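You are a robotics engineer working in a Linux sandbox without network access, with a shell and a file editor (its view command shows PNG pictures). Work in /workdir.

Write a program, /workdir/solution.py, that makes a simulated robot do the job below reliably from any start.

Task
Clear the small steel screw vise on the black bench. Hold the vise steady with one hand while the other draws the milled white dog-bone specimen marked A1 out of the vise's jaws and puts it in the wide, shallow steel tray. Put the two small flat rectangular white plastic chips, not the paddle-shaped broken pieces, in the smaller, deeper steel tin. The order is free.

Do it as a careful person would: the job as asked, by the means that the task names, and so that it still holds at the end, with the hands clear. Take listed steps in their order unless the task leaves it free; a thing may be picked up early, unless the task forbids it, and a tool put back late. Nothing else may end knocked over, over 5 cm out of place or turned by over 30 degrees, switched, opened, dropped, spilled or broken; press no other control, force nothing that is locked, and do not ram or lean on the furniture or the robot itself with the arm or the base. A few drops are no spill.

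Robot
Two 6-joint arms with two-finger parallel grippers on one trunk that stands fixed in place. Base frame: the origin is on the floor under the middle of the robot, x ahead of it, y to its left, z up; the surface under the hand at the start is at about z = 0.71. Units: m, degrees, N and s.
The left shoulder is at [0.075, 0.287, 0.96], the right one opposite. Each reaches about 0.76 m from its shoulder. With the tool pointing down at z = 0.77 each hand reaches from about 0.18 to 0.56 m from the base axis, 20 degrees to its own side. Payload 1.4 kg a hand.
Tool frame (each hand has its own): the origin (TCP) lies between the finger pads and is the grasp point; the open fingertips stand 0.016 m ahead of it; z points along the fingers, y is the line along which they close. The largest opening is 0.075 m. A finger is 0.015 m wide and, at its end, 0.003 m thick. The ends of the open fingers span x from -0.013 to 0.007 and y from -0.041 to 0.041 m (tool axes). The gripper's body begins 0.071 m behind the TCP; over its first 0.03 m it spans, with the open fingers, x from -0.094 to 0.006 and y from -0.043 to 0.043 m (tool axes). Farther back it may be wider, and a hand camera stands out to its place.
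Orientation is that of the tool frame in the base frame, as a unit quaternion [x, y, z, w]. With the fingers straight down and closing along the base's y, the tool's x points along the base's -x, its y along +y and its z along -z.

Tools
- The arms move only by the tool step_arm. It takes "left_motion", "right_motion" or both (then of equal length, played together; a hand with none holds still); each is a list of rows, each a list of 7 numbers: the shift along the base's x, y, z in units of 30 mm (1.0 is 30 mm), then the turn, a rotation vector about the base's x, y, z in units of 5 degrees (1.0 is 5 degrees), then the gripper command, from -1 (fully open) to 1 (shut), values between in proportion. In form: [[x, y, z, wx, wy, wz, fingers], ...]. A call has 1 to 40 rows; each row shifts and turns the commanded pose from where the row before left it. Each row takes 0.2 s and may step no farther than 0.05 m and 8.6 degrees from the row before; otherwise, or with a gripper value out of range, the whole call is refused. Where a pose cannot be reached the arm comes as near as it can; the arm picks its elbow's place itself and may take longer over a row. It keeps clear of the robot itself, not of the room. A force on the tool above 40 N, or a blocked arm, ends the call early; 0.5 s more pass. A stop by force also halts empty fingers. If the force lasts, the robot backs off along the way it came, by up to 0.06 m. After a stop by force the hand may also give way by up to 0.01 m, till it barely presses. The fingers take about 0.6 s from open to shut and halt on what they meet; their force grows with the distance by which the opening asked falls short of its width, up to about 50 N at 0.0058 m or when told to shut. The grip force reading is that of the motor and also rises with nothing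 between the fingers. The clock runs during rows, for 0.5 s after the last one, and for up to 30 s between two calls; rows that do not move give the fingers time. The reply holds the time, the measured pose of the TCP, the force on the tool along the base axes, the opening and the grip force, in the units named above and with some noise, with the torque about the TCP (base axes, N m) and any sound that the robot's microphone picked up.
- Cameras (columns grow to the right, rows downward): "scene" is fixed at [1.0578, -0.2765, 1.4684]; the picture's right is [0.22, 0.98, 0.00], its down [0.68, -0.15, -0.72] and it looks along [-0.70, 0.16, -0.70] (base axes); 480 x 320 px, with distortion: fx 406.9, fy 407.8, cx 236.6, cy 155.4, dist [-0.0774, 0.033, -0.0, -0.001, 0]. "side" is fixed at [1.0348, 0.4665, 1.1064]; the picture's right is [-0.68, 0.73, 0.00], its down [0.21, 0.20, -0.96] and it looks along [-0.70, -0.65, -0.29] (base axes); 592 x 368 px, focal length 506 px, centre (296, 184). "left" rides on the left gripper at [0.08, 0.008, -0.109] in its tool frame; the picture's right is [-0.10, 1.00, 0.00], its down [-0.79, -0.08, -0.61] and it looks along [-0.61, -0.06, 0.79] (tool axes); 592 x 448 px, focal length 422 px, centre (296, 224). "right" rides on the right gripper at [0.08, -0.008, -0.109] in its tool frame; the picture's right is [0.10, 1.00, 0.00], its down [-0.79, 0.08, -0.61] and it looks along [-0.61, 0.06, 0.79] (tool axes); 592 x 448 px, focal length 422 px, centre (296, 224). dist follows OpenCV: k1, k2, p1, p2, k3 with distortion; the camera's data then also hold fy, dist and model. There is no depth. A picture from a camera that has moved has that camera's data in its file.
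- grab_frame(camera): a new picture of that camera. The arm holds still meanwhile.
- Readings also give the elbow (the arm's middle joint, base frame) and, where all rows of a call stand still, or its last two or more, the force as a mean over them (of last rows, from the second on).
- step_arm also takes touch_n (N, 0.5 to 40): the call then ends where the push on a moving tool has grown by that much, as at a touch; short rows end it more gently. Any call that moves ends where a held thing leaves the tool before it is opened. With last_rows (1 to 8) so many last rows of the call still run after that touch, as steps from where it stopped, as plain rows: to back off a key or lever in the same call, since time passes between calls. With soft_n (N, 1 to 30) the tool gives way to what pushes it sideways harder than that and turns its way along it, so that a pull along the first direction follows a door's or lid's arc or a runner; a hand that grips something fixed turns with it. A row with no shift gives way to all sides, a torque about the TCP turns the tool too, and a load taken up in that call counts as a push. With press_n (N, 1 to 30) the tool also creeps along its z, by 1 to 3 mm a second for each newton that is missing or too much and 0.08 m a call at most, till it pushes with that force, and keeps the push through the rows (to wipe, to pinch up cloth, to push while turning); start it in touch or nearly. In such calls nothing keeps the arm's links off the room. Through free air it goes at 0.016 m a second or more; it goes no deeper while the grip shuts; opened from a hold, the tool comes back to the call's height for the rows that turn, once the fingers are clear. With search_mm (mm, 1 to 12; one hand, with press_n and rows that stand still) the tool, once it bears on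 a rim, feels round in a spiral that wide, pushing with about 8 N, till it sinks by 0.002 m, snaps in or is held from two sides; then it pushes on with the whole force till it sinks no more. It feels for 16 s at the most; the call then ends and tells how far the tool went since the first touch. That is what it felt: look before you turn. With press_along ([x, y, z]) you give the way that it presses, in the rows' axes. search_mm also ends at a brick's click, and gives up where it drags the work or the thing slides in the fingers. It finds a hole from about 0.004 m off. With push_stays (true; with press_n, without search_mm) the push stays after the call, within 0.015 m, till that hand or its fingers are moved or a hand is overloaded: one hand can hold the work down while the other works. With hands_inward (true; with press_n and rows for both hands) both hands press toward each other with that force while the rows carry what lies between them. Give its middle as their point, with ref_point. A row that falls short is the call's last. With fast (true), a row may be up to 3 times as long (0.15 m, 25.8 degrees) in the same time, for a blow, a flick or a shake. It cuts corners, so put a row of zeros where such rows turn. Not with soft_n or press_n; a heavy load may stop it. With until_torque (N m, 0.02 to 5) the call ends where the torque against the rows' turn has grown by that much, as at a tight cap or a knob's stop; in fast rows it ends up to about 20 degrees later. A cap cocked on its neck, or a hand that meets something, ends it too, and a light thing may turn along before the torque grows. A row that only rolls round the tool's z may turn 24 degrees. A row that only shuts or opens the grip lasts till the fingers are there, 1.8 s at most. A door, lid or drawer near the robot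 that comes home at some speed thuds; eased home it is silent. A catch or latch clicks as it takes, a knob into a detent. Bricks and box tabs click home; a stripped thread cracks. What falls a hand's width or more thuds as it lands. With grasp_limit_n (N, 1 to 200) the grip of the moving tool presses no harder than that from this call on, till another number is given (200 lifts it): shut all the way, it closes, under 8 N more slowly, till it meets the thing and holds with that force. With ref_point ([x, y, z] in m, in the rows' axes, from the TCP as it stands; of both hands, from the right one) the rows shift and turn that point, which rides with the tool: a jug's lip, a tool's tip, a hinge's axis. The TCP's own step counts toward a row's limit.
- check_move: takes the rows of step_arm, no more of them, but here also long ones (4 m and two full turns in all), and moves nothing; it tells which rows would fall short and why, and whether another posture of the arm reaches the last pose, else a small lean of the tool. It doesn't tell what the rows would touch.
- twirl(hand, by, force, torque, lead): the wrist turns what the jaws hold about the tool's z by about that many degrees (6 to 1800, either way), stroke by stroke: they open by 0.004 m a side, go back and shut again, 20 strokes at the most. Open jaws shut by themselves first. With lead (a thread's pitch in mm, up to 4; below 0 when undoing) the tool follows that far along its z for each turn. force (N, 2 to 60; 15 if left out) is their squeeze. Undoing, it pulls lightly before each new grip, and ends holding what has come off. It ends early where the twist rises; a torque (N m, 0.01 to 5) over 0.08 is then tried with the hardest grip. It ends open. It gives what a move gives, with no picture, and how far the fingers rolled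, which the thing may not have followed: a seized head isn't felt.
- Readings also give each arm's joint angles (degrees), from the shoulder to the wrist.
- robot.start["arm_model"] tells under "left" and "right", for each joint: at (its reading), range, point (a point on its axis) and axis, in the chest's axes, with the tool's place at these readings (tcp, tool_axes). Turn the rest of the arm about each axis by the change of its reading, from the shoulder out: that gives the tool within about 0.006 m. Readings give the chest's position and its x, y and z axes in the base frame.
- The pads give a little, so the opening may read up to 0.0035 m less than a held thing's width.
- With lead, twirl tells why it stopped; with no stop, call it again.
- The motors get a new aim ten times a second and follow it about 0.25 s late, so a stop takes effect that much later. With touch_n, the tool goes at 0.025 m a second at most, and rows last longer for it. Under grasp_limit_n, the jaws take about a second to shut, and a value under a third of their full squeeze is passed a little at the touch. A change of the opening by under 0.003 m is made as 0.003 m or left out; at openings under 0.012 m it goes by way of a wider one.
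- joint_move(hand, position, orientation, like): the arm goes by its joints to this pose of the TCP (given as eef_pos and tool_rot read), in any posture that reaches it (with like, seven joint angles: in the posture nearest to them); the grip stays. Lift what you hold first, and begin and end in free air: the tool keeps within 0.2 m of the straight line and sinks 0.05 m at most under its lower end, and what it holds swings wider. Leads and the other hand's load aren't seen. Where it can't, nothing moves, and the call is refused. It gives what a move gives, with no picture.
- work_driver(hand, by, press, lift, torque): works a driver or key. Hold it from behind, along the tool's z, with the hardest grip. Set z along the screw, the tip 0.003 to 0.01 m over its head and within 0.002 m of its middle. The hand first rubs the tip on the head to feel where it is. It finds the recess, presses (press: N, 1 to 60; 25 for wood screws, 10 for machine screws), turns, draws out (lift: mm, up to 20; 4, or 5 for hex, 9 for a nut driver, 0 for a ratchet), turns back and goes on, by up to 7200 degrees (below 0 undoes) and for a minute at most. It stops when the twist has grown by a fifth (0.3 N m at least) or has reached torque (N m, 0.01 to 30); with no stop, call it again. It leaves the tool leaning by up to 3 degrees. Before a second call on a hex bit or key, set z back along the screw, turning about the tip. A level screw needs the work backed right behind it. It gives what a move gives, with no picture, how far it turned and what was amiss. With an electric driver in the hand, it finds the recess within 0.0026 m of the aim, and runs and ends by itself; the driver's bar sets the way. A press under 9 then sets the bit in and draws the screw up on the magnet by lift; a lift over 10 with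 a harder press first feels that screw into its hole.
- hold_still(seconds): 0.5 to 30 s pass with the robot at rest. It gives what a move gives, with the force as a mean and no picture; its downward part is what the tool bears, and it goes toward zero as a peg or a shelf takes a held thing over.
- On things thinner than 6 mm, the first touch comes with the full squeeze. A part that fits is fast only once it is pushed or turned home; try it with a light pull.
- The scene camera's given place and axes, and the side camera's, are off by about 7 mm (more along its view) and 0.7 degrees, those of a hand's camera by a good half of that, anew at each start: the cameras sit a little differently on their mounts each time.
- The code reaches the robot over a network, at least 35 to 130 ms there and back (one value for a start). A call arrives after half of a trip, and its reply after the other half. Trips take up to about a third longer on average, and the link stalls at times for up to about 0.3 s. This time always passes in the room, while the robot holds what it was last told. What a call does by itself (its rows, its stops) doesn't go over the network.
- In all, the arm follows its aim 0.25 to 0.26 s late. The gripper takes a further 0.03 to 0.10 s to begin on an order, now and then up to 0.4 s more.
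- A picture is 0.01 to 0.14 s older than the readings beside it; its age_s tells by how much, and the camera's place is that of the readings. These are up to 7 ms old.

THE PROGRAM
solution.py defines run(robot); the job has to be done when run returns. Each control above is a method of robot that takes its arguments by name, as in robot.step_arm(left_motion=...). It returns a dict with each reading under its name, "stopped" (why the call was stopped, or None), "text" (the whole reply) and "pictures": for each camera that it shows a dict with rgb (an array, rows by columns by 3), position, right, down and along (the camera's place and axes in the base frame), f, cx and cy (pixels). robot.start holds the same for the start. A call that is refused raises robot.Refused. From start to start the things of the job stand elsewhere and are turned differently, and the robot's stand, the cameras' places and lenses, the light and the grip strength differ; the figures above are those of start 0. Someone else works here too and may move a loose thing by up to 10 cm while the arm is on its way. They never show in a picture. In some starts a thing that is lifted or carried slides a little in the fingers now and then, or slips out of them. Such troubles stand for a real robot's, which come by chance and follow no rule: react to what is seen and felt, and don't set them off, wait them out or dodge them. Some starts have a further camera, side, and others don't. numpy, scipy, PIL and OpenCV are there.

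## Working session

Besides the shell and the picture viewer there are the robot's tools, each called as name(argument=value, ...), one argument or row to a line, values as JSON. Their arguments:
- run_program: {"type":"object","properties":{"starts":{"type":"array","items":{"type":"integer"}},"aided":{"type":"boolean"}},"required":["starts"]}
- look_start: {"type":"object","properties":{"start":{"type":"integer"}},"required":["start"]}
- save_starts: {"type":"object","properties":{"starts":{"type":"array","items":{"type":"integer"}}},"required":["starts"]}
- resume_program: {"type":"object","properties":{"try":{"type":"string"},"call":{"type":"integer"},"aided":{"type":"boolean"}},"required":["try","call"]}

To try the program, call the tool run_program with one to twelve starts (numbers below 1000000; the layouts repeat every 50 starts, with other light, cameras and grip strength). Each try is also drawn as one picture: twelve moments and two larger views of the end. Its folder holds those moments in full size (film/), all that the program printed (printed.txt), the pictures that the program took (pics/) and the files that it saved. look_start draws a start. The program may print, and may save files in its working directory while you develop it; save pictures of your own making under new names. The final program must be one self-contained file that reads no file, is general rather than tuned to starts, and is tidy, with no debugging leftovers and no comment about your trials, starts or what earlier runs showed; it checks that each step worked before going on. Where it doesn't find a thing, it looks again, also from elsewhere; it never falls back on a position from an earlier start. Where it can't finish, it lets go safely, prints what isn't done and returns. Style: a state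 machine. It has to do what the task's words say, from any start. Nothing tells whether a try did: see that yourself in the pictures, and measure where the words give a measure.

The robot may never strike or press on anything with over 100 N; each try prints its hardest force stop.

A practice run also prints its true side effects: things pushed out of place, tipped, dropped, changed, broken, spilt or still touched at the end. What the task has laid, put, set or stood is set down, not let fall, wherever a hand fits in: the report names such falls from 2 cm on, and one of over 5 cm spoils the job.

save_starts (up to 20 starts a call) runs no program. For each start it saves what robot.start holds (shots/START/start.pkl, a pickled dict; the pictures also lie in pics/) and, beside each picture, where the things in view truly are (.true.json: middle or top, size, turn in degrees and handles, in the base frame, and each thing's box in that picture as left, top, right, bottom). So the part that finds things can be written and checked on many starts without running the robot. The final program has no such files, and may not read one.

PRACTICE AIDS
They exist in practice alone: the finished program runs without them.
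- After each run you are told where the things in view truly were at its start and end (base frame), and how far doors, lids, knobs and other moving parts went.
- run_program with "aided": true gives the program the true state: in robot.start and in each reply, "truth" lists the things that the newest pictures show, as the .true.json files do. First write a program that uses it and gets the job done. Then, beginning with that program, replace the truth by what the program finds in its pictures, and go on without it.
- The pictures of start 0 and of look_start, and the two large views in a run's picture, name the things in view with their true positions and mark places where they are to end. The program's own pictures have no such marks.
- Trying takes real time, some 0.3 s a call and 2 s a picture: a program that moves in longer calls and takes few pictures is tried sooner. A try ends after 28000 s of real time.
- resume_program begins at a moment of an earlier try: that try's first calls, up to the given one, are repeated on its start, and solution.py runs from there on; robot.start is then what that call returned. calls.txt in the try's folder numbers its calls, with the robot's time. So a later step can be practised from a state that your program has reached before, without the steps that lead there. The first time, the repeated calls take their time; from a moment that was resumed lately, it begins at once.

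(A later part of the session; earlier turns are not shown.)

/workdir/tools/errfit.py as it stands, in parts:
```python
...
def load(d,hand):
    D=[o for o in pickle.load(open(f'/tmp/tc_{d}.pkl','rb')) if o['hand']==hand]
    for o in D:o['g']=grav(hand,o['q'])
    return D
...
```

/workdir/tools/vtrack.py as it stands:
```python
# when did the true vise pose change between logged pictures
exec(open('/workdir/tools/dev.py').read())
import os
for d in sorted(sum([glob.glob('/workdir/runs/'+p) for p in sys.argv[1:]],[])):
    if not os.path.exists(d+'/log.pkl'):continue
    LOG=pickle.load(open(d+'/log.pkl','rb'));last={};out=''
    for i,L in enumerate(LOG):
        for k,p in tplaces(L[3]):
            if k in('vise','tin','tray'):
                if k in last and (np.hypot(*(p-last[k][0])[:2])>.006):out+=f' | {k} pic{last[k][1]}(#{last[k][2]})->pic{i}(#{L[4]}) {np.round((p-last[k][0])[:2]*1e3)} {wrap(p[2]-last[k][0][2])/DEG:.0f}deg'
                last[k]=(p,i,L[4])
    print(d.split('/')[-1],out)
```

```bash
cd /workdir && python3 tools/vtrack.py '034*'; python3 tools/wind.py '034*' | sed 's/hold_vise:spec/H/;s/take:/T/g;s/put:/P/g'; grep -c SETBACK runs/034*/dev.txt
```

```text
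034_start109  | vise pic19(#38)->pic20(#43) [-30.  71.] -47deg | vise pic33(#182)->pic34(#201) [ 35. -71.] 50deg
034_start110 
034_start111 
034_start112  | vise pic27(#132)->pic28(#136) [-80. -25.] -35deg | vise pic33(#178)->pic34(#197) [78. 19.] 33deg
034_start113 
034_start114 
034_start115 
034_start116  | vise pic20(#40)->pic21(#45) [-92.  -8.] -43deg | vise pic35(#184)->pic36(#204) [89. -7.] 44deg
034_start117 
034_start118  | vise pic19(#38)->pic20(#43) [-2. 92.] -33deg | vise pic35(#188)->pic36(#207) [  5. -89.] 32deg
034_start109 H n5 xy1 z-1 F2 j2 | Tspec n9 xy3 z17 F5 j3 | Pspec n8 xy2 z-2 F2 j1 | Tchip n9 xy4 z14 F7 j9 | Pchip n8 xy3 z4 F1 j5 | Tchip n8 xy1 z19 F12 j9 | Pchip n8 xy2 z1 F2 j4 | slide_vise:chip n6 xy3 z3 F1 j82
034_start110 H n6 xy2 z1 F2 j1 | Tspec n10 xy5 z10 F4 j7 | Pspec n8 xy3 z-3 F2 j3 | Tchip n8 xy4 z12 F5 j7 | Pchip n8 xy3 z3 F2 j6 | Tchip n8 xy2 z13 F9 j2 | Pchip n8 xy3 z-2 F1 j4
034_start111 H n7 xy2 z9 F3 j1 | Tspec n6 xy1 z9 F2 j4 | Pspec n9 xy2 z-1 F1 j1 | Tchip n9 xy3 z17 F7 j9 | Pchip n8 xy2 z-0 F1 j5 | Tchip n9 xy1 z15 F10 j5 | Pchip n9 xy3 z1 F0 j8
034_start112 H n7 xy4 z5 F2 j1 | Tspec n6 xy4 z6 F2 j4 | Pspec n8 xy4 z-2 F2 j1 | Tchip n8 xy3 z14 F5 j7 | Pchip n9 xy4 z3 F2 j5 | Tchip n9 xy3 z12 F9 j9 | Pchip n8 xy2 z-0 F1 j1 | slide_vise:chip n6 xy1 z4 F1 j58
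034_start113 H n6 xy2 z6 F1 j1 | Tspec n8 xy3 z8 F4 j7 | Pspec n8 xy2 z-0 F1 j4 | Tchip n11 xy9 z22 F10 j11 | Pchip n8 xy3 z-0 F1 j7 | Tchip n9 xy9 z18 F6 j13 | Pchip n8 xy3 z5 F2 j6
034_start114 H n6 xy2 z4 F-0 j3 | Tspec n5 xy3 z4 F-1 j5 | Pspec n8 xy2 z-1 F1 j4 | Tchip n8 xy11 z20 F5 j7 | Pchip n8 xy5 z3 F2 j6 | Tchip n8 xy2 z12 F6 j8 | Pchip n8 xy2 z2 F2 j3
034_start115 H n7 xy1 z3 F1 j0 | Tspec n11 xy5 z6 F2 j6 | Pspec n8 xy2 z-0 F1 j3 | Tchip n10 xy4 z17 F19 j8 | Pchip n8 xy2 z0 F2 j4 | Tchip n9 xy2 z13 F10 j3 | Pchip n8 xy1 z-1 F1 j5
034_start116 H n6 xy3 z-3 F2 j2 | Tspec n5 xy0 z-0 F1 j2 | Pspec n8 xy3 z3 F3 j3 | Tchip n9 xy8 z20 F7 j7 | Pchip n8 xy3 z5 F0 j6 | Tchip n9 xy8 z15 F4 j9 | Pchip n8 xy3 z-1 F1 j3 | slide_vise:chip n6 xy1 z3 F1 j52
034_start117 H n6 xy2 z10 F1 j1 | Tspec n5 xy1 z3 F2 j4 | Pspec n8 xy2 z-0 F2 j2 | Tchip n9 xy3 z19 F7 j7 | Pchip n8 xy2 z2 F2 j3 | Tchip n8 xy3 z8 F6 j4 | Pchip n8 xy3 z5 F2 j7
034_start118 H n6 xy0 z1 F2 j1 | Tspec n8 xy8 z14 F3 j8 | Pspec n8 xy1 z-1 F3 j2 | Tchip n11 xy4 z30 F6 j5 | Pchip n8 xy3 z-2 F0 j4 | Tchip n8 xy1 z11 F11 j6 | Pchip n8 xy3 z3 F1 j6 | slide_vise:chip n6 xy2 z2 F0 j95
runs/034_start109/dev.txt:0
runs/034_start110/dev.txt:0
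runs/034_start111/dev.txt:0
runs/034_start112/dev.txt:0
runs/034_start113/dev.txt:0
runs/034_start114/dev.txt:0
runs/034_start115/dev.txt:0
runs/034_start116/dev.txt:0
runs/034_start117/dev.txt:0
runs/034_start118/dev.txt:0
```

run_program(
  starts=[119,120,121,122,123,124,125,126,127,128,129],
  aided=true,
)

```text
start 119: the program ran to its end; ended at 292 s after 173 calls; force stops 0; side effects: none; picture: runs/035_start119/film.png
truly, at the start (base frame, m): lower grip middle [0.557, -0.003, 0.732], turned -90.0 degrees; dog-bone specimen middle [0.644, -0.001, 0.721], turned -94.0 degrees; steel sample tray middle [0.519, -0.194, 0.727], turned 159.0 degrees; plastic offcut middle [0.436, 0.061, 0.712], turned 51.0 degrees; scrap tin middle [0.43, 0.232, 0.735], turned 60.0 degrees; plastic offcut middle [0.59, 0.108, 0.712], turned -72.0 degrees; lower grip jaw middle [0.58, 0.012, 0.739], slid to 0.002 (shut 0.0, open 0.006); lower grip clamp screw middle [0.579, 0.077, 0.74], turned to 480.0 degrees (shut 0.0, open 1320.0); medium lab beaker middle [0.71, -0.14, 0.757], turned -80.0 degrees; first strip end middle [0.67, -0.046, 0.711], turned to 0.0 degrees (shut 0.0, open 90.0); aluminium strip middle [0.67, 0.004, 0.711], turned -90.0 degrees; marker pen middle [0.671, -0.353, 0.719], turned -176.0 degrees; green buffer plunger middle [0.68, 0.137, 0.764], slid to -0.0 (shut 0.0, open 0.019); second strip end middle [0.701, -0.031, 0.711], turned to 0.0 degrees (shut 0.0, open 90.0); specimen half middle [0.694, -0.005, 0.722], turned -94.0 degrees; red buffer plunger middle [0.688, 0.25, 0.764], slid to -0.0 (shut 0.0, open 0.019)
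truly, at the end (base frame, m): lower grip middle [0.557, -0.003, 0.732], turned -90.0 degrees; dog-bone specimen middle [0.49, -0.202, 0.724], turned -75.0 degrees; steel sample tray middle [0.519, -0.194, 0.727], turned 159.0 degrees; plastic offcut middle [0.429, 0.236, 0.716], turned -17.0 degrees; scrap tin middle [0.43, 0.232, 0.735], turned 60.0 degrees; plastic offcut middle [0.425, 0.211, 0.716], turned -36.0 degrees
truly, parts that move: lower grip jaw slides from 0 (shut) to 6 (open) mm: 2 at the start, 2 to 2 on the way, 2 at the end; lower grip clamp screw turns from 0 (shut) to 1320 (open) degrees: 480 at the start, 479.9 to 480 on the way, 479.9 at the end; first strip end turns from 0 (shut) to 90 (open) degrees: 0 at the start, 0 to 0 on the way, 0 at the end; green buffer plunger slides from 0 (shut) to 19 (open) mm: -0 at the start, -0 to -0 on the way, -0 at the end; second strip end turns from 0 (shut) to 90 (open) degrees: 0 at the start, 0 to 0 on the way, 0 at the end; red buffer plunger slides from 0 (shut) to 19 (open) mm: -0 at the start, -0 to -0 on the way, -0 at the end; small spanner jaw slides from 0 (shut) to 12 (open) mm: -0 at the start, -0 to -0 on the way, -0 at the end; blue buffer plunger slides from 0 (shut) to 19 (open) mm: -0 at the start, -0 to -0 on the way, -0 at the end

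start 120: the program ran to its end; ended at 283 s after 173 calls; force stops 0; side effects: none; picture: runs/035_start120/film.png
truly, at the start (base frame, m): lower grip middle [0.557, -0.053, 0.732], turned -90.0 degrees; dog-bone specimen middle [0.644, -0.051, 0.721], turned -94.0 degrees; steel sample tray middle [0.451, -0.329, 0.727], turned -71.0 degrees; plastic offcut middle [0.446, -0.048, 0.712], turned -80.0 degrees; scrap tin middle [0.56, 0.129, 0.735], turned 7.0 degrees; plastic offcut middle [0.477, -0.015, 0.712], turned 128.0 degrees; lower grip clamp screw middle [0.579, 0.027, 0.74], turned to 480.0 degrees (shut 0.0, open 1320.0); lower grip jaw middle [0.58, -0.038, 0.739], slid to 0.002 (shut 0.0, open 0.006)
truly, at the end (base frame, m): lower grip middle [0.551, -0.054, 0.732], turned -95.0 degrees; dog-bone specimen middle [0.431, -0.316, 0.724], turned -119.0 degrees; steel sample tray middle [0.451, -0.329, 0.727], turned -71.0 degrees; plastic offcut middle [0.563, 0.129, 0.716], turned -78.0 degrees; scrap tin middle [0.56, 0.129, 0.735], turned 7.0 degrees; plastic offcut middle [0.582, 0.134, 0.716], turned 97.0 degrees; specimen half middle [0.475, -0.341, 0.724], turned -119.0 degrees; emergency stop knob middle [0.558, 0.721, 0.855], turned to -0.0 degrees (shut 0.0, open 45.0); small spanner middle [0.491, 0.751, 0.714], turned -86.0 degrees
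truly, parts that move: lower grip clamp screw turns from 0 (shut) to 1320 (open) degrees: 480 at the start, 480 to 480.1 on the way, 480.1 at the end; lower grip jaw slides from 0 (shut) to 6 (open) mm: 2 at the start, 2 to 2 on the way, 2 at the end; emergency stop knob turns from 0 (shut) to 45 (open) degrees: -0 at the start, -0 to -0 on the way, -0 at the end; small spanner jaw slides from 0 (shut) to 12 (open) mm: -0 at the start, -0 to -0 on the way, -0 at the end; green buffer plunger slides from 0 (shut) to 19 (open) mm: -0 at the start, -0 to -0 on the way, -0 at the end; first strip end turns from 0 (shut) to 90 (open) degrees: 0 at the start, 0 to 0 on the way, 0 at the end; second strip end turns from 0 (shut) to 90 (open) degrees: 0 at the start, 0 to 0 on the way, 0 at the end; blue buffer plunger slides from 0 (shut) to 19 (open) mm: -0 at the start, -0 to -0 on the way, -0 at the end

start 121: the program ran to its end; ended at 340 s after 195 calls; force stops 0; side effects: none; picture: runs/035_start121/film.png
truly, at the start (base frame, m): lower grip middle [0.557, -0.003, 0.732], turned -90.0 degrees; dog-bone specimen middle [0.644, -0.001, 0.721], turned -94.0 degrees; steel sample tray middle [0.476, -0.237, 0.727], turned 123.0 degrees; plastic offcut middle [0.462, 0.097, 0.712], turned 80.0 degrees; scrap tin middle [0.467, 0.343, 0.735], turned -54.0 degrees; plastic offcut middle [0.59, 0.105, 0.712], turned 163.0 degrees; lower grip clamp screw middle [0.579, 0.077, 0.74], turned to 480.0 degrees (shut 0.0, open 1320.0); lower grip jaw middle [0.58, 0.012, 0.739], slid to 0.002 (shut 0.0, open 0.006); green buffer plunger middle [0.68, 0.137, 0.764], slid to -0.0 (shut 0.0, open 0.019)
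truly, at the end (base frame, m): lower grip middle [0.557, -0.003, 0.732], turned -90.0 degrees; dog-bone specimen middle [0.451, -0.231, 0.724], turned -102.0 degrees; steel sample tray middle [0.476, -0.237, 0.727], turned 123.0 degrees; plastic offcut middle [0.471, 0.338, 0.716], turned -154.0 degrees; scrap tin middle [0.467, 0.343, 0.735], turned -54.0 degrees; plastic offcut middle [0.455, 0.361, 0.716], turned -144.0 degrees
truly, parts that move: lower grip clamp screw turns from 0 (shut) to 1320 (open) degrees: 480 at the start, 479.9 to 480 on the way, 479.9 at the end; lower grip jaw slides from 0 (shut) to 6 (open) mm: 2 at the start, 2 to 2 on the way, 2 at the end; green buffer plunger slides from 0 (shut) to 19 (open) mm: -0 at the start, -0 to -0 on the way, -0 at the end; small spanner jaw slides from 0 (shut) to 12 (open) mm: -0 at the start, -0 to -0 on the way, -0 at the end; small spanner thumb screw turns from 0 (shut) to 1440 (open) degrees: 0 at the start, 0 to 0 on the way, 0 at the end; first strip end turns from 0 (shut) to 90 (open) degrees: 0 at the start, 0 to 0 on the way, 0 at the end; second strip end turns from 0 (shut) to 90 (open) degrees: 0 at the start, 0 to 0 on the way, 0 at the end; blue buffer plunger slides from 0 (shut) to 19 (open) mm: -0 at the start, -0 to -0 on the way, -0 at the end

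start 122: the program ran to its end; ended at 292 s after 180 calls; force stops 0; side effects: none; picture: runs/035_start122/film.png
truly, at the start (base frame, m): lower grip middle [0.507, -0.003, 0.732], turned -90.0 degrees; dog-bone specimen middle [0.594, -0.001, 0.721], turned -94.0 degrees; steel sample tray middle [0.407, -0.247, 0.727], turned -17.0 degrees; plastic offcut middle [0.372, 0.223, 0.712], turned 126.0 degrees; scrap tin middle [0.508, 0.301, 0.735], turned 27.0 degrees; plastic offcut middle [0.423, 0.164, 0.712], turned -26.0 degrees; lower grip jaw middle [0.53, 0.012, 0.739], slid to 0.002 (shut 0.0, open 0.006); lower grip clamp screw middle [0.529, 0.077, 0.74], turned to 480.0 degrees (shut 0.0, open 1320.0); first strip end middle [0.62, -0.046, 0.711], turned to 0.0 degrees (shut 0.0, open 90.0); aluminium strip middle [0.62, 0.004, 0.711], turned -90.0 degrees; medium lab beaker middle [0.66, -0.14, 0.757], turned -80.0 degrees; specimen half middle [0.644, -0.005, 0.722], turned -94.0 degrees; second strip end middle [0.651, -0.031, 0.711], turned to 0.0 degrees (shut 0.0, open 90.0); spent specimen piece middle [0.615, 0.075, 0.711], turned 180.0 degrees; aluminium strip middle [0.651, 0.019, 0.711], turned -90.0 degrees; green buffer plunger middle [0.63, 0.137, 0.764], slid to -0.0 (shut 0.0, open 0.019)
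truly, at the end (base frame, m): lower grip middle [0.507, -0.003, 0.732], turned -90.0 degrees; dog-bone specimen middle [0.384, -0.251, 0.724], turned -80.0 degrees; steel sample tray middle [0.407, -0.247, 0.727], turned -17.0 degrees; plastic offcut middle [0.488, 0.29, 0.716], turned 131.0 degrees; scrap tin middle [0.508, 0.301, 0.735], turned 27.0 degrees; plastic offcut middle [0.508, 0.303, 0.716], turned -55.0 degrees; emergency stop knob middle [0.508, 0.771, 0.855], turned to -0.0 degrees (shut 0.0, open 45.0); specimen half middle [0.433, -0.242, 0.724], turned -80.0 degrees; small spanner middle [0.441, 0.801, 0.714], turned -86.0 degrees
truly, parts that move: lower grip jaw slides from 0 (shut) to 6 (open) mm: 2 at the start, 2 to 2 on the way, 2 at the end; lower grip clamp screw turns from 0 (shut) to 1320 (open) degrees: 480 at the start, 480 to 480.1 on the way, 480.1 at the end; first strip end turns from 0 (shut) to 90 (open) degrees: 0 at the start, 0 to 0 on the way, 0 at the end; second strip end turns from 0 (shut) to 90 (open) degrees: 0 at the start, 0 to 0 on the way, 0 at the end; green buffer plunger slides from 0 (shut) to 19 (open) mm: -0 at the start, -0 to -0 on the way, -0 at the end; small spanner jaw slides from 0 (shut) to 12 (open) mm: -0 at the start, -0 to -0 on the way, -0 at the end; emergency stop knob turns from 0 (shut) to 45 (open) degrees: -0 at the start, -0 to -0 on the way, -0 at the end; blue buffer plunger slides from 0 (shut) to 19 (open) mm: -0 at the start, -0 to -0 on the way, -0 at the end

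start 123: the program ran to its end; ended at 405 s after 238 calls; force stops 0; side effects: none; picture: runs/035_start123/film.png
truly, at the start (base frame, m): lower grip middle [0.607, 0.047, 0.732], turned -90.0 degrees; dog-bone specimen middle [0.694, 0.049, 0.721], turned -94.0 degrees; steel sample tray middle [0.551, -0.305, 0.727], turned 125.0 degrees; plastic offcut middle [0.463, 0.113, 0.712], turned -40.0 degrees; scrap tin middle [0.474, 0.306, 0.735], turned -171.0 degrees; plastic offcut middle [0.523, 0.127, 0.712], turned 149.0 degrees; lower grip clamp screw middle [0.629, 0.127, 0.74], turned to 480.0 degrees (shut 0.0, open 1320.0); lower grip jaw middle [0.63, 0.062, 0.739], slid to 0.002 (shut 0.0, open 0.006); green buffer plunger middle [0.73, 0.187, 0.764], slid to -0.0 (shut 0.0, open 0.019); spent specimen piece middle [0.715, 0.125, 0.711], turned 180.0 degrees; spring buffer middle [0.73, 0.187, 0.73], turned -68.0 degrees; red buffer plunger middle [0.738, 0.3, 0.764], slid to -0.0 (shut 0.0, open 0.019); blue buffer plunger middle [0.758, 0.247, 0.764], slid to -0.0 (shut 0.0, open 0.019); aluminium strip middle [0.72, 0.054, 0.711], turned -90.0 degrees
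truly, at the end (base frame, m): lower grip middle [0.607, 0.048, 0.732], turned -88.0 degrees; dog-bone specimen middle [0.55, -0.316, 0.724], turned 28.0 degrees; steel sample tray middle [0.551, -0.305, 0.727], turned 125.0 degrees; plastic offcut middle [0.472, 0.306, 0.716], turned -76.0 degrees; scrap tin middle [0.474, 0.306, 0.735], turned -171.0 degrees; plastic offcut middle [0.495, 0.312, 0.716], turned 105.0 degrees
truly, parts that move: lower grip clamp screw turns from 0 (shut) to 1320 (open) degrees: 480 at the start, 480 to 480.1 on the way, 480.1 at the end; lower grip jaw slides from 0 (shut) to 6 (open) mm: 2 at the start, 2 to 2 on the way, 2 at the end; green buffer plunger slides from 0 (shut) to 19 (open) mm: -0 at the start, -0 to -0 on the way, -0 at the end; red buffer plunger slides from 0 (shut) to 19 (open) mm: -0 at the start, -0 to -0 on the way, -0 at the end; blue buffer plunger slides from 0 (shut) to 19 (open) mm: -0 at the start, -0 to -0 on the way, -0 at the end; first strip end turns from 0 (shut) to 90 (open) degrees: 0 at the start, 0 to 0 on the way, 0 at the end; second strip end turns from 0 (shut) to 90 (open) degrees: 0 at the start, 0 to 0 on the way, 0 at the end; stirrer plate heat dial turns from 270 (shut) to 0 (open) degrees: 270 at the start, 270 to 270 on the way, 270 at the end

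start 124: the program ran to its end; ended at 337 s after 195 calls; force stops 0; side effects: none; picture: runs/035_start124/film.png
truly, at the start (base frame, m): lower grip middle [0.607, -0.053, 0.732], turned -90.0 degrees; dog-bone specimen middle [0.694, -0.051, 0.721], turned -94.0 degrees; steel sample tray middle [0.518, -0.394, 0.727], turned -52.0 degrees; plastic offcut middle [0.497, 0.042, 0.712], turned -144.0 degrees; scrap tin middle [0.618, 0.323, 0.735], turned -56.0 degrees; plastic offcut middle [0.549, 0.16, 0.712], turned -116.0 degrees; lower grip jaw middle [0.63, -0.038, 0.739], slid to 0.002 (shut 0.0, open 0.006); lower grip clamp screw middle [0.629, 0.027, 0.74], turned to 480.0 degrees (shut 0.0, open 1320.0)
truly, at the end (base frame, m): lower grip middle [0.601, -0.054, 0.732], turned -96.0 degrees; dog-bone specimen middle [0.499, -0.39, 0.724], turned -103.0 degrees; steel sample tray middle [0.518, -0.394, 0.727], turned -52.0 degrees; plastic offcut middle [0.633, 0.306, 0.716], turned -153.0 degrees; scrap tin middle [0.618, 0.323, 0.735], turned -56.0 degrees; plastic offcut middle [0.614, 0.322, 0.716], turned 44.0 degrees
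truly, parts that move: lower grip jaw slides from 0 (shut) to 6 (open) mm: 2 at the start, 2 to 2 on the way, 2 at the end; lower grip clamp screw turns from 0 (shut) to 1320 (open) degrees: 480 at the start, 479.1 to 482.5 on the way, 482.5 at the end; green buffer plunger slides from 0 (shut) to 19 (open) mm: -0 at the start, -0 to -0 on the way, -0 at the end; first strip end turns from 0 (shut) to 90 (open) degrees: 0 at the start, 0 to 0 on the way, 0 at the end; second strip end turns from 0 (shut) to 90 (open) degrees: 0 at the start, 0 to 0 on the way, 0 at the end; blue buffer plunger slides from 0 (shut) to 19 (open) mm: -0 at the start, -0 to -0 on the way, -0 at the end; red buffer plunger slides from 0 (shut) to 19 (open) mm: -0 at the start, -0 to -0 on the way, -0 at the end; third bench drawer slides from 0 (shut) to 370 (open) mm: 0 at the start, 0 to 0 on the way, 0 at the end

start 125: the program ran to its end; ended at 686 s after 394 calls; force stops 0; side effects: none; picture: runs/035_start125/film.png
truly, at the start (base frame, m): lower grip middle [0.557, -0.053, 0.732], turned -90.0 degrees; dog-bone specimen middle [0.644, -0.051, 0.721], turned -94.0 degrees; steel sample tray middle [0.472, -0.241, 0.727], turned 160.0 degrees; plastic offcut middle [0.505, 0.185, 0.712], turned 5.0 degrees; scrap tin middle [0.493, 0.306, 0.735], turned -53.0 degrees; plastic offcut middle [0.624, -0.012, 0.712], turned 44.0 degrees; lower grip clamp screw middle [0.579, 0.027, 0.74], turned to 480.0 degrees (shut 0.0, open 1320.0); lower grip jaw middle [0.58, -0.038, 0.739], slid to 0.002 (shut 0.0, open 0.006)
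truly, at the end (base frame, m): lower grip middle [0.558, -0.053, 0.732], turned -87.0 degrees; dog-bone specimen middle [0.446, -0.244, 0.724], turned -81.0 degrees; steel sample tray middle [0.472, -0.241, 0.727], turned 160.0 degrees; plastic offcut middle [0.494, 0.301, 0.716], turned 31.0 degrees; scrap tin middle [0.493, 0.306, 0.735], turned -53.0 degrees; plastic offcut middle [0.479, 0.322, 0.716], turned -153.0 degrees; emergency stop knob middle [0.558, 0.721, 0.855], turned to -0.0 degrees (shut 0.0, open 45.0); small spanner middle [0.491, 0.751, 0.714], turned -86.0 degrees
truly, parts that move: lower grip clamp screw turns from 0 (shut) to 1320 (open) degrees: 480 at the start, 479.8 to 480.2 on the way, 479.8 at the end; lower grip jaw slides from 0 (shut) to 6 (open) mm: 2 at the start, 2 to 2 on the way, 2 at the end; emergency stop knob turns from 0 (shut) to 45 (open) degrees: -0 at the start, -0 to -0 on the way, -0 at the end; small spanner jaw slides from 0 (shut) to 12 (open) mm: -0 at the start, -0 to -0 on the way, -0 at the end; small spanner thumb screw turns from 0 (shut) to 1440 (open) degrees: 0 at the start, 0 to 0 on the way, 0 at the end; green buffer plunger slides from 0 (shut) to 19 (open) mm: -0 at the start, -0 to -0 on the way, -0 at the end; first strip end turns from 0 (shut) to 90 (open) degrees: 0 at the start, 0 to 0 on the way, 0 at the end; second strip end turns from 0 (shut) to 90 (open) degrees: 0 at the start, 0 to 0 on the way, 0 at the end

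start 126: the program ran to its end; ended at 295 s after 183 calls; force stops 0; side effects: none; picture: runs/035_start126/film.png
truly, at the start (base frame, m): lower grip middle [0.557, 0.047, 0.732], turned -90.0 degrees; dog-bone specimen middle [0.644, 0.049, 0.721], turned -94.0 degrees; steel sample tray middle [0.505, -0.244, 0.727], turned 125.0 degrees; plastic offcut middle [0.407, 0.235, 0.712], turned 114.0 degrees; scrap tin middle [0.453, 0.374, 0.735], turned 58.0 degrees; plastic offcut middle [0.636, 0.252, 0.712], turned 58.0 degrees; lower grip clamp screw middle [0.579, 0.127, 0.74], turned to 480.0 degrees (shut 0.0, open 1320.0); lower grip jaw middle [0.58, 0.062, 0.739], slid to 0.002 (shut 0.0, open 0.006); green buffer plunger middle [0.68, 0.187, 0.764], slid to -0.0 (shut 0.0, open 0.019)
truly, at the end (base frame, m): lower grip middle [0.557, 0.047, 0.732], turned -88.0 degrees; dog-bone specimen middle [0.481, -0.24, 0.724], turned -100.0 degrees; steel sample tray middle [0.505, -0.244, 0.727], turned 125.0 degrees; plastic offcut middle [0.464, 0.394, 0.716], turned 142.0 degrees; scrap tin middle [0.453, 0.374, 0.735], turned 58.0 degrees; plastic offcut middle [0.451, 0.37, 0.716], turned 75.0 degrees
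truly, parts that move: lower grip clamp screw turns from 0 (shut) to 1320 (open) degrees: 480 at the start, 479.9 to 480 on the way, 479.9 at the end; lower grip jaw slides from 0 (shut) to 6 (open) mm: 2 at the start, 2 to 2 on the way, 2 at the end; green buffer plunger slides from 0 (shut) to 19 (open) mm: -0 at the start, -0 to -0 on the way, -0 at the end; first strip end turns from 0 (shut) to 90 (open) degrees: 0 at the start, 0 to 0 on the way, 0 at the end; second strip end turns from 0 (shut) to 90 (open) degrees: 0 at the start, 0 to 0 on the way, 0 at the end; blue buffer plunger slides from 0 (shut) to 19 (open) mm: -0 at the start, -0 to -0 on the way, -0 at the end; red buffer plunger slides from 0 (shut) to 19 (open) mm: -0 at the start, -0 to -0 on the way, -0 at the end; emergency stop knob turns from 0 (shut) to 45 (open) degrees: -0 at the start, -0 to -0 on the way, -0 at the end

start 127: the program ran to its end; ended at 308 s after 190 calls; force stops 0; side effects: beaker was pushed out of place; picture: runs/035_start127/film.png
truly, at the start (base frame, m): lower grip middle [0.557, -0.003, 0.732], turned -90.0 degrees; dog-bone specimen middle [0.644, -0.001, 0.721], turned -94.0 degrees; steel sample tray middle [0.528, -0.325, 0.727], turned -93.0 degrees; plastic offcut middle [0.45, 0.109, 0.712], turned 140.0 degrees; scrap tin middle [0.504, 0.181, 0.735], turned -175.0 degrees; plastic offcut middle [0.548, 0.102, 0.712], turned 154.0 degrees; lower grip clamp screw middle [0.579, 0.077, 0.74], turned to 480.0 degrees (shut 0.0, open 1320.0); lower grip jaw middle [0.58, 0.012, 0.739], slid to 0.002 (shut 0.0, open 0.006); green buffer plunger middle [0.68, 0.137, 0.764], slid to -0.0 (shut 0.0, open 0.019); red buffer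 plunger middle [0.688, 0.25, 0.764], slid to -0.0 (shut 0.0, open 0.019); blue buffer plunger middle [0.708, 0.197, 0.764], slid to -0.0 (shut 0.0, open 0.019); spring buffer middle [0.68, 0.137, 0.73], turned -68.0 degrees; spring buffer middle [0.688, 0.25, 0.73], turned -104.0 degrees; spring buffer middle [0.708, 0.197, 0.73], turned -81.0 degrees; spent specimen piece middle [0.665, 0.075, 0.711], turned 180.0 degrees; spent specimen piece middle [0.7, 0.085, 0.711], turned 5.0 degrees
truly, at the end (base frame, m): lower grip middle [0.555, -0.005, 0.732], turned -91.0 degrees; dog-bone specimen middle [0.51, -0.309, 0.724], turned -135.0 degrees; steel sample tray middle [0.528, -0.325, 0.727], turned -93.0 degrees; plastic offcut middle [0.498, 0.188, 0.716], turned -159.0 degrees; scrap tin middle [0.504, 0.181, 0.735], turned -175.0 degrees; plastic offcut middle [0.526, 0.184, 0.716], turned 99.0 degrees
truly, parts that move: lower grip clamp screw turns from 0 (shut) to 1320 (open) degrees: 480 at the start, 480 to 482.5 on the way, 482.5 at the end; lower grip jaw slides from 0 (shut) to 6 (open) mm: 2 at the start, 2 to 2 on the way, 2 at the end; green buffer plunger slides from 0 (shut) to 19 (open) mm: -0 at the start, -0 to -0 on the way, -0 at the end; red buffer plunger slides from 0 (shut) to 19 (open) mm: -0 at the start, -0 to -0 on the way, -0 at the end; blue buffer plunger slides from 0 (shut) to 19 (open) mm: -0 at the start, -0 to -0 on the way, -0 at the end; small spanner jaw slides from 0 (shut) to 12 (open) mm: -0 at the start, -0 to -0 on the way, -0 at the end; first strip end turns from 0 (shut) to 90 (open) degrees: 0 at the start, 0 to 0 on the way, 0 at the end; second strip end turns from 0 (shut) to 90 (open) degrees: 0 at the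 start, 0 to 0 on the way, 0 at the end

start 128: the program ran to its end; ended at 402 s after 221 calls; force stops 0; side effects: none; picture: runs/035_start128/film.png
truly, at the start (base frame, m): lower grip middle [0.507, 0.047, 0.732], turned -90.0 degrees; dog-bone specimen middle [0.594, 0.049, 0.721], turned -94.0 degrees; steel sample tray middle [0.417, -0.243, 0.727], turned -148.0 degrees; plastic offcut middle [0.477, 0.265, 0.712], turned -114.0 degrees; scrap tin middle [0.452, 0.387, 0.735], turned 84.0 degrees; plastic offcut middle [0.541, 0.262, 0.712], turned 171.0 degrees; marker cap middle [0.626, -0.354, 0.718], turned -176.0 degrees; conical flask middle [0.68, -0.52, 0.782], turned -90.0 degrees; marker pen middle [0.621, -0.303, 0.719], turned -176.0 degrees; lower grip clamp screw middle [0.529, 0.127, 0.74], turned to 480.0 degrees (shut 0.0, open 1320.0); lower grip jaw middle [0.53, 0.062, 0.739], slid to 0.002 (shut 0.0, open 0.006); stirrer plate stir dial middle [0.723, -0.395, 0.76], turned to 0.0 degrees (shut 0.0, open 180.0); petri dish middle [0.65, -0.64, 0.717], turned -90.0 degrees; stirrer plate heat dial middle [0.723, -0.305, 0.76], turned to 270.0 degrees (shut 270.0, open 0.0); green buffer plunger middle [0.63, 0.187, 0.764], slid to -0.0 (shut 0.0, open 0.019)
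truly, at the end (base frame, m): lower grip middle [0.508, 0.03, 0.732], turned -92.0 degrees; dog-bone specimen middle [0.414, -0.242, 0.715], turned -125.0 degrees; steel sample tray middle [0.417, -0.243, 0.727], turned -148.0 degrees; plastic offcut middle [0.451, 0.407, 0.716], turned -107.0 degrees; scrap tin middle [0.452, 0.387, 0.735], turned 84.0 degrees; plastic offcut middle [0.447, 0.378, 0.716], turned 177.0 degrees; specimen half middle [0.382, -0.281, 0.715], turned 47.0 degrees; emergency stop knob middle [0.508, 0.821, 0.855], turned to -0.0 degrees (shut 0.0, open 45.0)
truly, parts that move: lower grip clamp screw turns from 0 (shut) to 1320 (open) degrees: 480 at the start, 479.5 to 480 on the way, 479.5 at the end; lower grip jaw slides from 0 (shut) to 6 (open) mm: 2 at the start, 2 to 2 on the way, 2 at the end; stirrer plate stir dial turns from 0 (shut) to 180 (open) degrees: 0 at the start, 0 to 0 on the way, 0 at the end; stirrer plate heat dial turns from 270 (shut) to 0 (open) degrees: 270 at the start, 270 to 270 on the way, 270 at the end; green buffer plunger slides from 0 (shut) to 19 (open) mm: -0 at the start, -0 to -0 on the way, -0 at the end; first strip end turns from 0 (shut) to 90 (open) degrees: 0 at the start, 0 to 0 on the way, 0 at the end; second strip end turns from 0 (shut) to 90 (open) degrees: 0 at the start, 0 to 0 on the way, 0 at the end; blue buffer plunger slides from 0 (shut) to 19 (open) mm: -0 at the start, -0 to -0 on the way, -0 at the end
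Setback: the left hand has no way to the vise.

start 129: the program ran to its end; ended at 286 s after 175 calls; force stops 0; side effects: none; picture: runs/035_start129/film.png
truly, at the start (base frame, m): lower grip middle [0.557, 0.047, 0.732], turned -90.0 degrees; dog-bone specimen middle [0.644, 0.049, 0.721], turned -94.0 degrees; steel sample tray middle [0.482, -0.148, 0.727], turned -95.0 degrees; plastic offcut middle [0.472, 0.25, 0.712], turned -6.0 degrees; scrap tin middle [0.573, 0.35, 0.735], turned 95.0 degrees; plastic offcut middle [0.476, 0.106, 0.712], turned 165.0 degrees; lower grip clamp screw middle [0.579, 0.127, 0.74], turned to 480.0 degrees (shut 0.0, open 1320.0); lower grip jaw middle [0.58, 0.062, 0.739], slid to 0.002 (shut 0.0, open 0.006); marker cap middle [0.676, -0.354, 0.718], turned -176.0 degrees; green buffer plunger middle [0.68, 0.187, 0.764], slid to -0.0 (shut 0.0, open 0.019); conical flask middle [0.73, -0.52, 0.782], turned -90.0 degrees; marker pen middle [0.671, -0.303, 0.719], turned -176.0 degrees; red buffer plunger middle [0.688, 0.3, 0.764], slid to -0.0 (shut 0.0, open 0.019); spring buffer middle [0.68, 0.187, 0.73], turned -68.0 degrees; blue buffer plunger middle [0.708, 0.247, 0.764], slid to -0.0 (shut 0.0, open 0.019); spent specimen piece middle [0.665, 0.125, 0.711], turned 180.0 degrees
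truly, at the end (base frame, m): lower grip middle [0.558, 0.047, 0.732], turned -89.0 degrees; dog-bone specimen middle [0.464, -0.159, 0.724], turned -48.0 degrees; steel sample tray middle [0.482, -0.148, 0.727], turned -95.0 degrees; plastic offcut middle [0.571, 0.35, 0.716], turned 5.0 degrees; scrap tin middle [0.573, 0.35, 0.735], turned 95.0 degrees; plastic offcut middle [0.576, 0.328, 0.716], turned -168.0 degrees
truly, parts that move: lower grip clamp screw turns from 0 (shut) to 1320 (open) degrees: 480 at the start, 479.1 to 480 on the way, 479.1 at the end; lower grip jaw slides from 0 (shut) to 6 (open) mm: 2 at the start, 2 to 2 on the way, 2 at the end; green buffer plunger slides from 0 (shut) to 19 (open) mm: -0 at the start, -0 to -0 on the way, -0 at the end; red buffer plunger slides from 0 (shut) to 19 (open) mm: -0 at the start, -0 to -0 on the way, -0 at the end; blue buffer plunger slides from 0 (shut) to 19 (open) mm: -0 at the start, -0 to -0 on the way, -0 at the end; first strip end turns from 0 (shut) to 90 (open) degrees: 0 at the start, 0 to 0 on the way, 0 at the end; second strip end turns from 0 (shut) to 90 (open) degrees: 0 at the start, 0 to 0 on the way, 0 at the end; third bench drawer slides from 0 (shut) to 370 (open) mm: 0 at the start, 0 to 0 on the way, 0 at the end
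```

```bash
cd /workdir && python3 tools/vtrack.py '035*'; python3 tools/sum.py 035_start127 | cut -c1-190 | head -70; python3 - <<'E'
import pickle
L=pickle.load(open('/workdir/runs/035_start127/log.pkl','rb'))
for i,l in enumerate(L):
    b=[(t['name'][:6],[round(x,3) for x in t['centre']]) for t in l[3] or [] if 'beaker' in t['name']]
    if b:print(i,l[4],b)
E
```

```text
035_start119 
035_start120 
035_start121 
035_start122 
035_start123 
035_start124  | vise pic21(#47)->pic22(#62) [-6.  2.] -4deg
035_start125 
035_start126 
035_start127 
035_start128  | vise pic26(#53)->pic27(#58) [-17. -83.] 8deg | vise pic40(#201)->pic41(#220) [18. 66.] -9deg
035_start129 
035_start127 p3Lv p4Lv p5Lvc p6Lvs p8Lc4s4nc p9Lcsnc p10Lvcs6nc p11Lvs10n p12Rv11c20s9n26c22 p13Rvcsnc p14Rvcsn p16Rt p17Rs11t4 p18Rs4n7c6t p19Rt 
  hold_vise specr#38 p20Lv (579 49 46.6 y1 l-8 t56) s1.3/1.2/1.2 w9 o19 c10.4 sp126 d(-2 2 -2) w8.8 g24 
  take specr#52 p21R p22Rs7 (655 -3 18.0 y10 l13 t44) s1.7/1.9/1.9 w2 o22 c6.0 sp13 d(2 0 0) w1.4 g21 put specr#77 p23Rt p24Rt 
  take chipl#101 p25Lnc5 (467 110 16.0 y-130 l0 t-2) s1.2/1.2/1.2 w30 o50 c0.6 sp52 d(-1 1 -2) w29.2 g19 put chipl#121 p26Ln p27Lv5cn 
  take chipl#140 p28Ln p29Lvcn (564 107 16.3 y-43 l0 t18) s1.1/1.2/1.1 w18 o34 c3.4 sp25 d(7 -3 1) w17.2 g18 put chipl#165 p30Lvnt8 p31Lvn p32Lvn 
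  check_vise chipl#187 p33Lv 
  finish chipl#189
12 25 [('medium', [0.71, -0.14, 0.757])]
13 27 [('medium', [0.71, -0.14, 0.757])]
16 32 [('medium', [0.71, -0.14, 0.757]), ('small ', [0.761, -0.229, 0.748])]
17 34 [('medium', [0.71, -0.14, 0.757]), ('small ', [0.761, -0.229, 0.748])]
18 36 [('small ', [0.761, -0.229, 0.748]), ('medium', [0.71, -0.14, 0.757])]
19 38 [('medium', [0.71, -0.14, 0.757]), ('small ', [0.761, -0.229, 0.748])]
```

View /workdir/runs/035_start127/film.png

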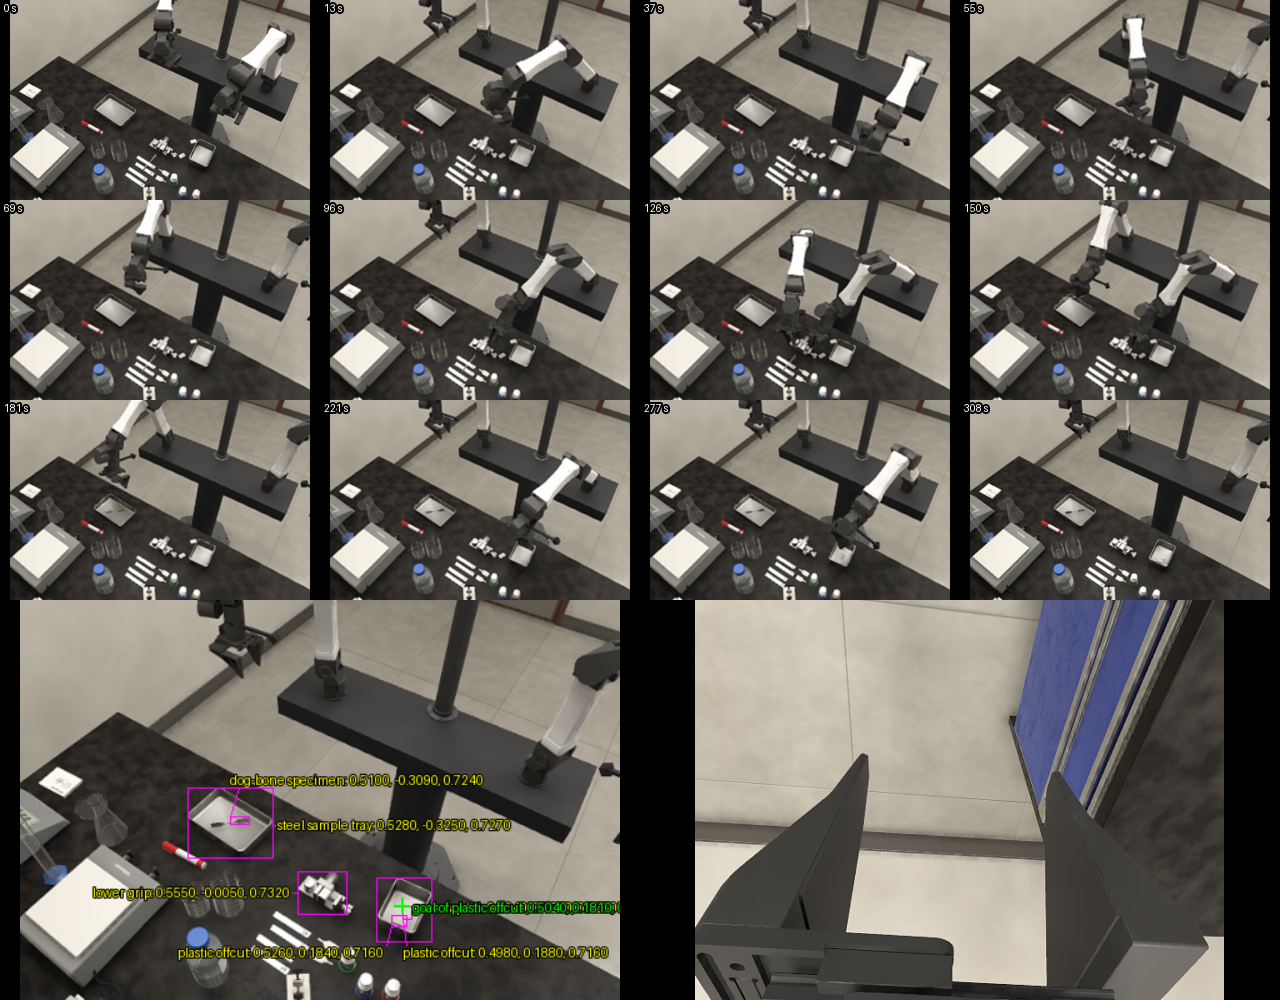

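```bash
cd /workdir && awk '/STATE hold_vise/&&!d{f=1} f{print substr($0,1,150)} /STATE put/&&f{f=0;d=1}' runs/035_start127/dev.txt | tail -42; ls runs/035_start127/film; python3 - <<'E'
import cv2,glob,numpy as np
fs=sorted(glob.glob('/workdir/runs/035_start127/film/*'))
ims=[cv2.imread(f) for f in fs if 'scene' in f or True][5:9]
print([i.shape for i in ims])
h,w=ims[0].shape[:2]
c=[cv2.resize(i[int(h*.4):,int(w*.2):int(w*.75)],None,fx=2.2,fy=2.2,interpolation=cv2.INTER_CUBIC) for i in ims]
cv2.imwrite('/workdir/v/a.png',np.vstack([np.hstack(c[:2]),np.hstack(c[2:])]))
E
```

```text
      #41 90s l n5 d[  6.5  -0.2 -40. ] -> (581 47 99.7 y0 l-9 t56) w20.3 g0 F[-3.  1.  3.]  
      #42 91s l n3 d[-3.1  3.  -2.9] -> (581 48 98.8 y1 l-9 t57) w20.3 g0 F[-0. -0.  1.]  
   PIC 20 #43 left vise[577 -2 0]i2e(20 1 0) -chip 1 -specimen -tin -chip 2 -tray  1.8s
   PLAN hold left  (579 49 46.6 y1 l-8 t56) s1.3/1.2/1.2 w9 o19 c10.4 sp126 4.0s
      #44 96s l n3 d[-0.3  2.  -0.5] -> (578 50 94.7 y1 l-8 t56) w20.3 g0 F[-2.  2.  2.]  
      #45 97s l n2 d[  0.9  -0.9 -14.9] -> (576 50 76.3 y1 l-7 t55) w20.3 g0 F[-3.  2.  2.]  
      #46 98s l n2 d[  2.9  -1.2 -11.9] -> (580 49 64.6 y0 l-7 t56) w20.3 g0 F[-3.  2.  3.]  
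      #47 99s l n2 d[-1.3  0.2 -7.1] -> (579 49 59.3 y0 l-8 t56) w20.3 g0 F[-2.  2.  2.]  
      #48 100s l n2 d[-0.9  0.  -5. ] -> (579 49 53.6 y1 l-7 t56) w20.3 g0 F[-4.  1.  2.]  
      #49 101s l n2 d[ 0.1  0.1 -4. ] -> (580 49 51.3 y1 l-8 t56) w20.3 g0 F[-2.  1.  3.]  
      #50 102s l n2 d[-1.3  0.3 -3.9] -> (580 48 48.4 y0 l-8 t56) w20.3 g0 F[-2.  0.  1.]  
      #51 103s l n2 d[-1.7  1.  -1.7] -> (579 49 47.4 y0 l-8 t56) w20.3 g0 F[-1.  1.  2.]  
      #52 105s l n3 d[0. 0. 0.] -> (577 51 44.4 y0 l-7 t55) w8.8 g24 F[-1.  1.  1.]  
STATE take specimen right #52
   PLAN grip right specimen (654 -5 18.2 y9 l13 t44) s1.9/2.1/1.8 w2 o22 c5.6 sp14 0.6s
      #53 112s r n28 d[478.9 510.1 -86.6] -> (651 -2 142.1 y9 l14 t44) w22.0 g0 F[-3. -3.  1.]  
      #54 113s r n6 d[  2.4  -3.  -73.6] -> (657 -1 72.7 y9 l14 t44) w22.0 g0 F[-1.  0.  2.]  
      #55 114s r n3 d[-2.5 -3.9 -4.4] -> (656 -4 67.8 y9 l13 t44) w22.0 g0 F[-2. -0.  2.]  
   PIC 21 #56 right -vise -chip 1 -specimen -tin -chip 2 -tray  0.7s
      #57 117s r n3 d[ 0.1  0.1 19.9] -> (651 -8 64.6 y8 l13 t42) w22.0 g0 F[-4. -2. -1.]  
      #58 118s r n4 d[ 5.6  4.1 39.6] -> (656 -5 104.3 y9 l13 t43) w22.0 g0 F[ 3.  3. -1.]  
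      #59 119s r n3 d[ 0.4  1.  30.6] -> (658 -4 137.9 y9 l13 t44) w22.0 g0 F[13.  7. -1.]  
      #60 122s r n12 d[-112.7 -112.5   87.1] -> (549 -109 223.5 y64 l-18 t19) w74.8 g0 F[3. 2. 0.]  
   PIC 22 #61 right -vise -chip 1 specimen[689 -2 357]i7e(20 1 1) -tin -chip 2 -tray  0.7s
   PLAN grip right specimen (655 -3 18.0 y10 l13 t44) s1.7/1.9/1.9 w2 o22 c6.0 sp13 0.4s
      #62 126s r n12 d[106.5 111.5 -91.6] -> (654 -6 150.1 y10 l12 t44) w21.7 g0 F[-1. -0.  2.]  
      #63 128s r n7 d[  1.1   2.7 -81.9] -> (657 -4 69.6 y10 l13 t45) w21.7 g0 F[-2.  0.  2.]  
      #64 129s r n3 d[-1.7  0.7 -1.6] -> (655 -4 65.0 y10 l13 t44) w21.7 g0 F[-3. -2.  1.]  
      #65 130s r n2 d[  0.4   0.1 -14.9] -> (654 -4 46.6 y9 l13 t43) w21.7 g0 F[-3. -1.  2.]  
      #66 131s r n2 d[  0.9   0.6 -11.5] -> (657 -3 40.0 y10 l13 t44) w21.7 g0 F[-4. -3.  2.]  
      #67 132s r n2 d[-1.5 -1.  -8.7] -> (657 -3 32.6 y10 l13 t45) w21.7 g0 F[-1. -1.  3.]  
      #68 133s r n2 d[-1.1 -1.  -5.8] -> (654 -4 23.1 y9 l13 t44) w21.7 g0 F[-6. -2.  2.]  
      #69 134s r n2 d[ 1.5  0.7 -4. ] -> (655 -4 20.9 y9 l13 t44) w21.7 g0 F[-6. -3.  2.]  
      #70 135s r n2 d[ 0.5  0.6 -2.9] -> (657 -3 20.7 y10 l13 t44) w21.7 g0 F[-6. -3.  3.]  
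      #71 136s r n2 d[-1.8 -1.  -2.7] -> (657 -2 21.0 y10 l13 t45) w21.7 g0 F[4. 1. 3.]  
      #72 137s r n2 d[-2.  -1.9 -2.9] -> (657 -1 20.5 y10 l13 t45) w21.7 g0 F[0. 1. 3.]  
      #73 138s r n2 d[-1.7 -2.1 -2.5] -> (658 -3 20.1 y10 l13 t45) w21.6 g0 F[-6. -3.  5.]  
      #74 140s r n3 d[0. 0. 0.] -> (657 -3 18.5 y9 l13 t45) w1.4 g21 F[-4. -2.  2.]  
      #75 142s r n3 d[-0.1 -0.  19.9] -> (653 -7 19.2 y9 l13 t44) w1.4 g21 F[-3. -2.  0.]  
      #76 143s r n4 d[ 4.9  4.  39.7] -> (648 -8 44.9 y9 l12 t42) w1.4 g21 F[ 1. -1. -2.]  
      #77 145s r n6 d[ 9.8  6.  89.5] -> (663 -0 144.3 y10 l13 t45) w1.4 g21 F[-2. -1. -1.]  
STATE put specimen right #77
00_0s.png
01_13s.png
02_37s.png
03_55s.png
04_69s.png
05_96s.png
06_126s.png
07_150s.png
08_181s.png
09_221s.png
10_277s.png
11_308s.png
[(400, 640, 3), (400, 640, 3), (400, 640, 3), (400, 640, 3)]
```

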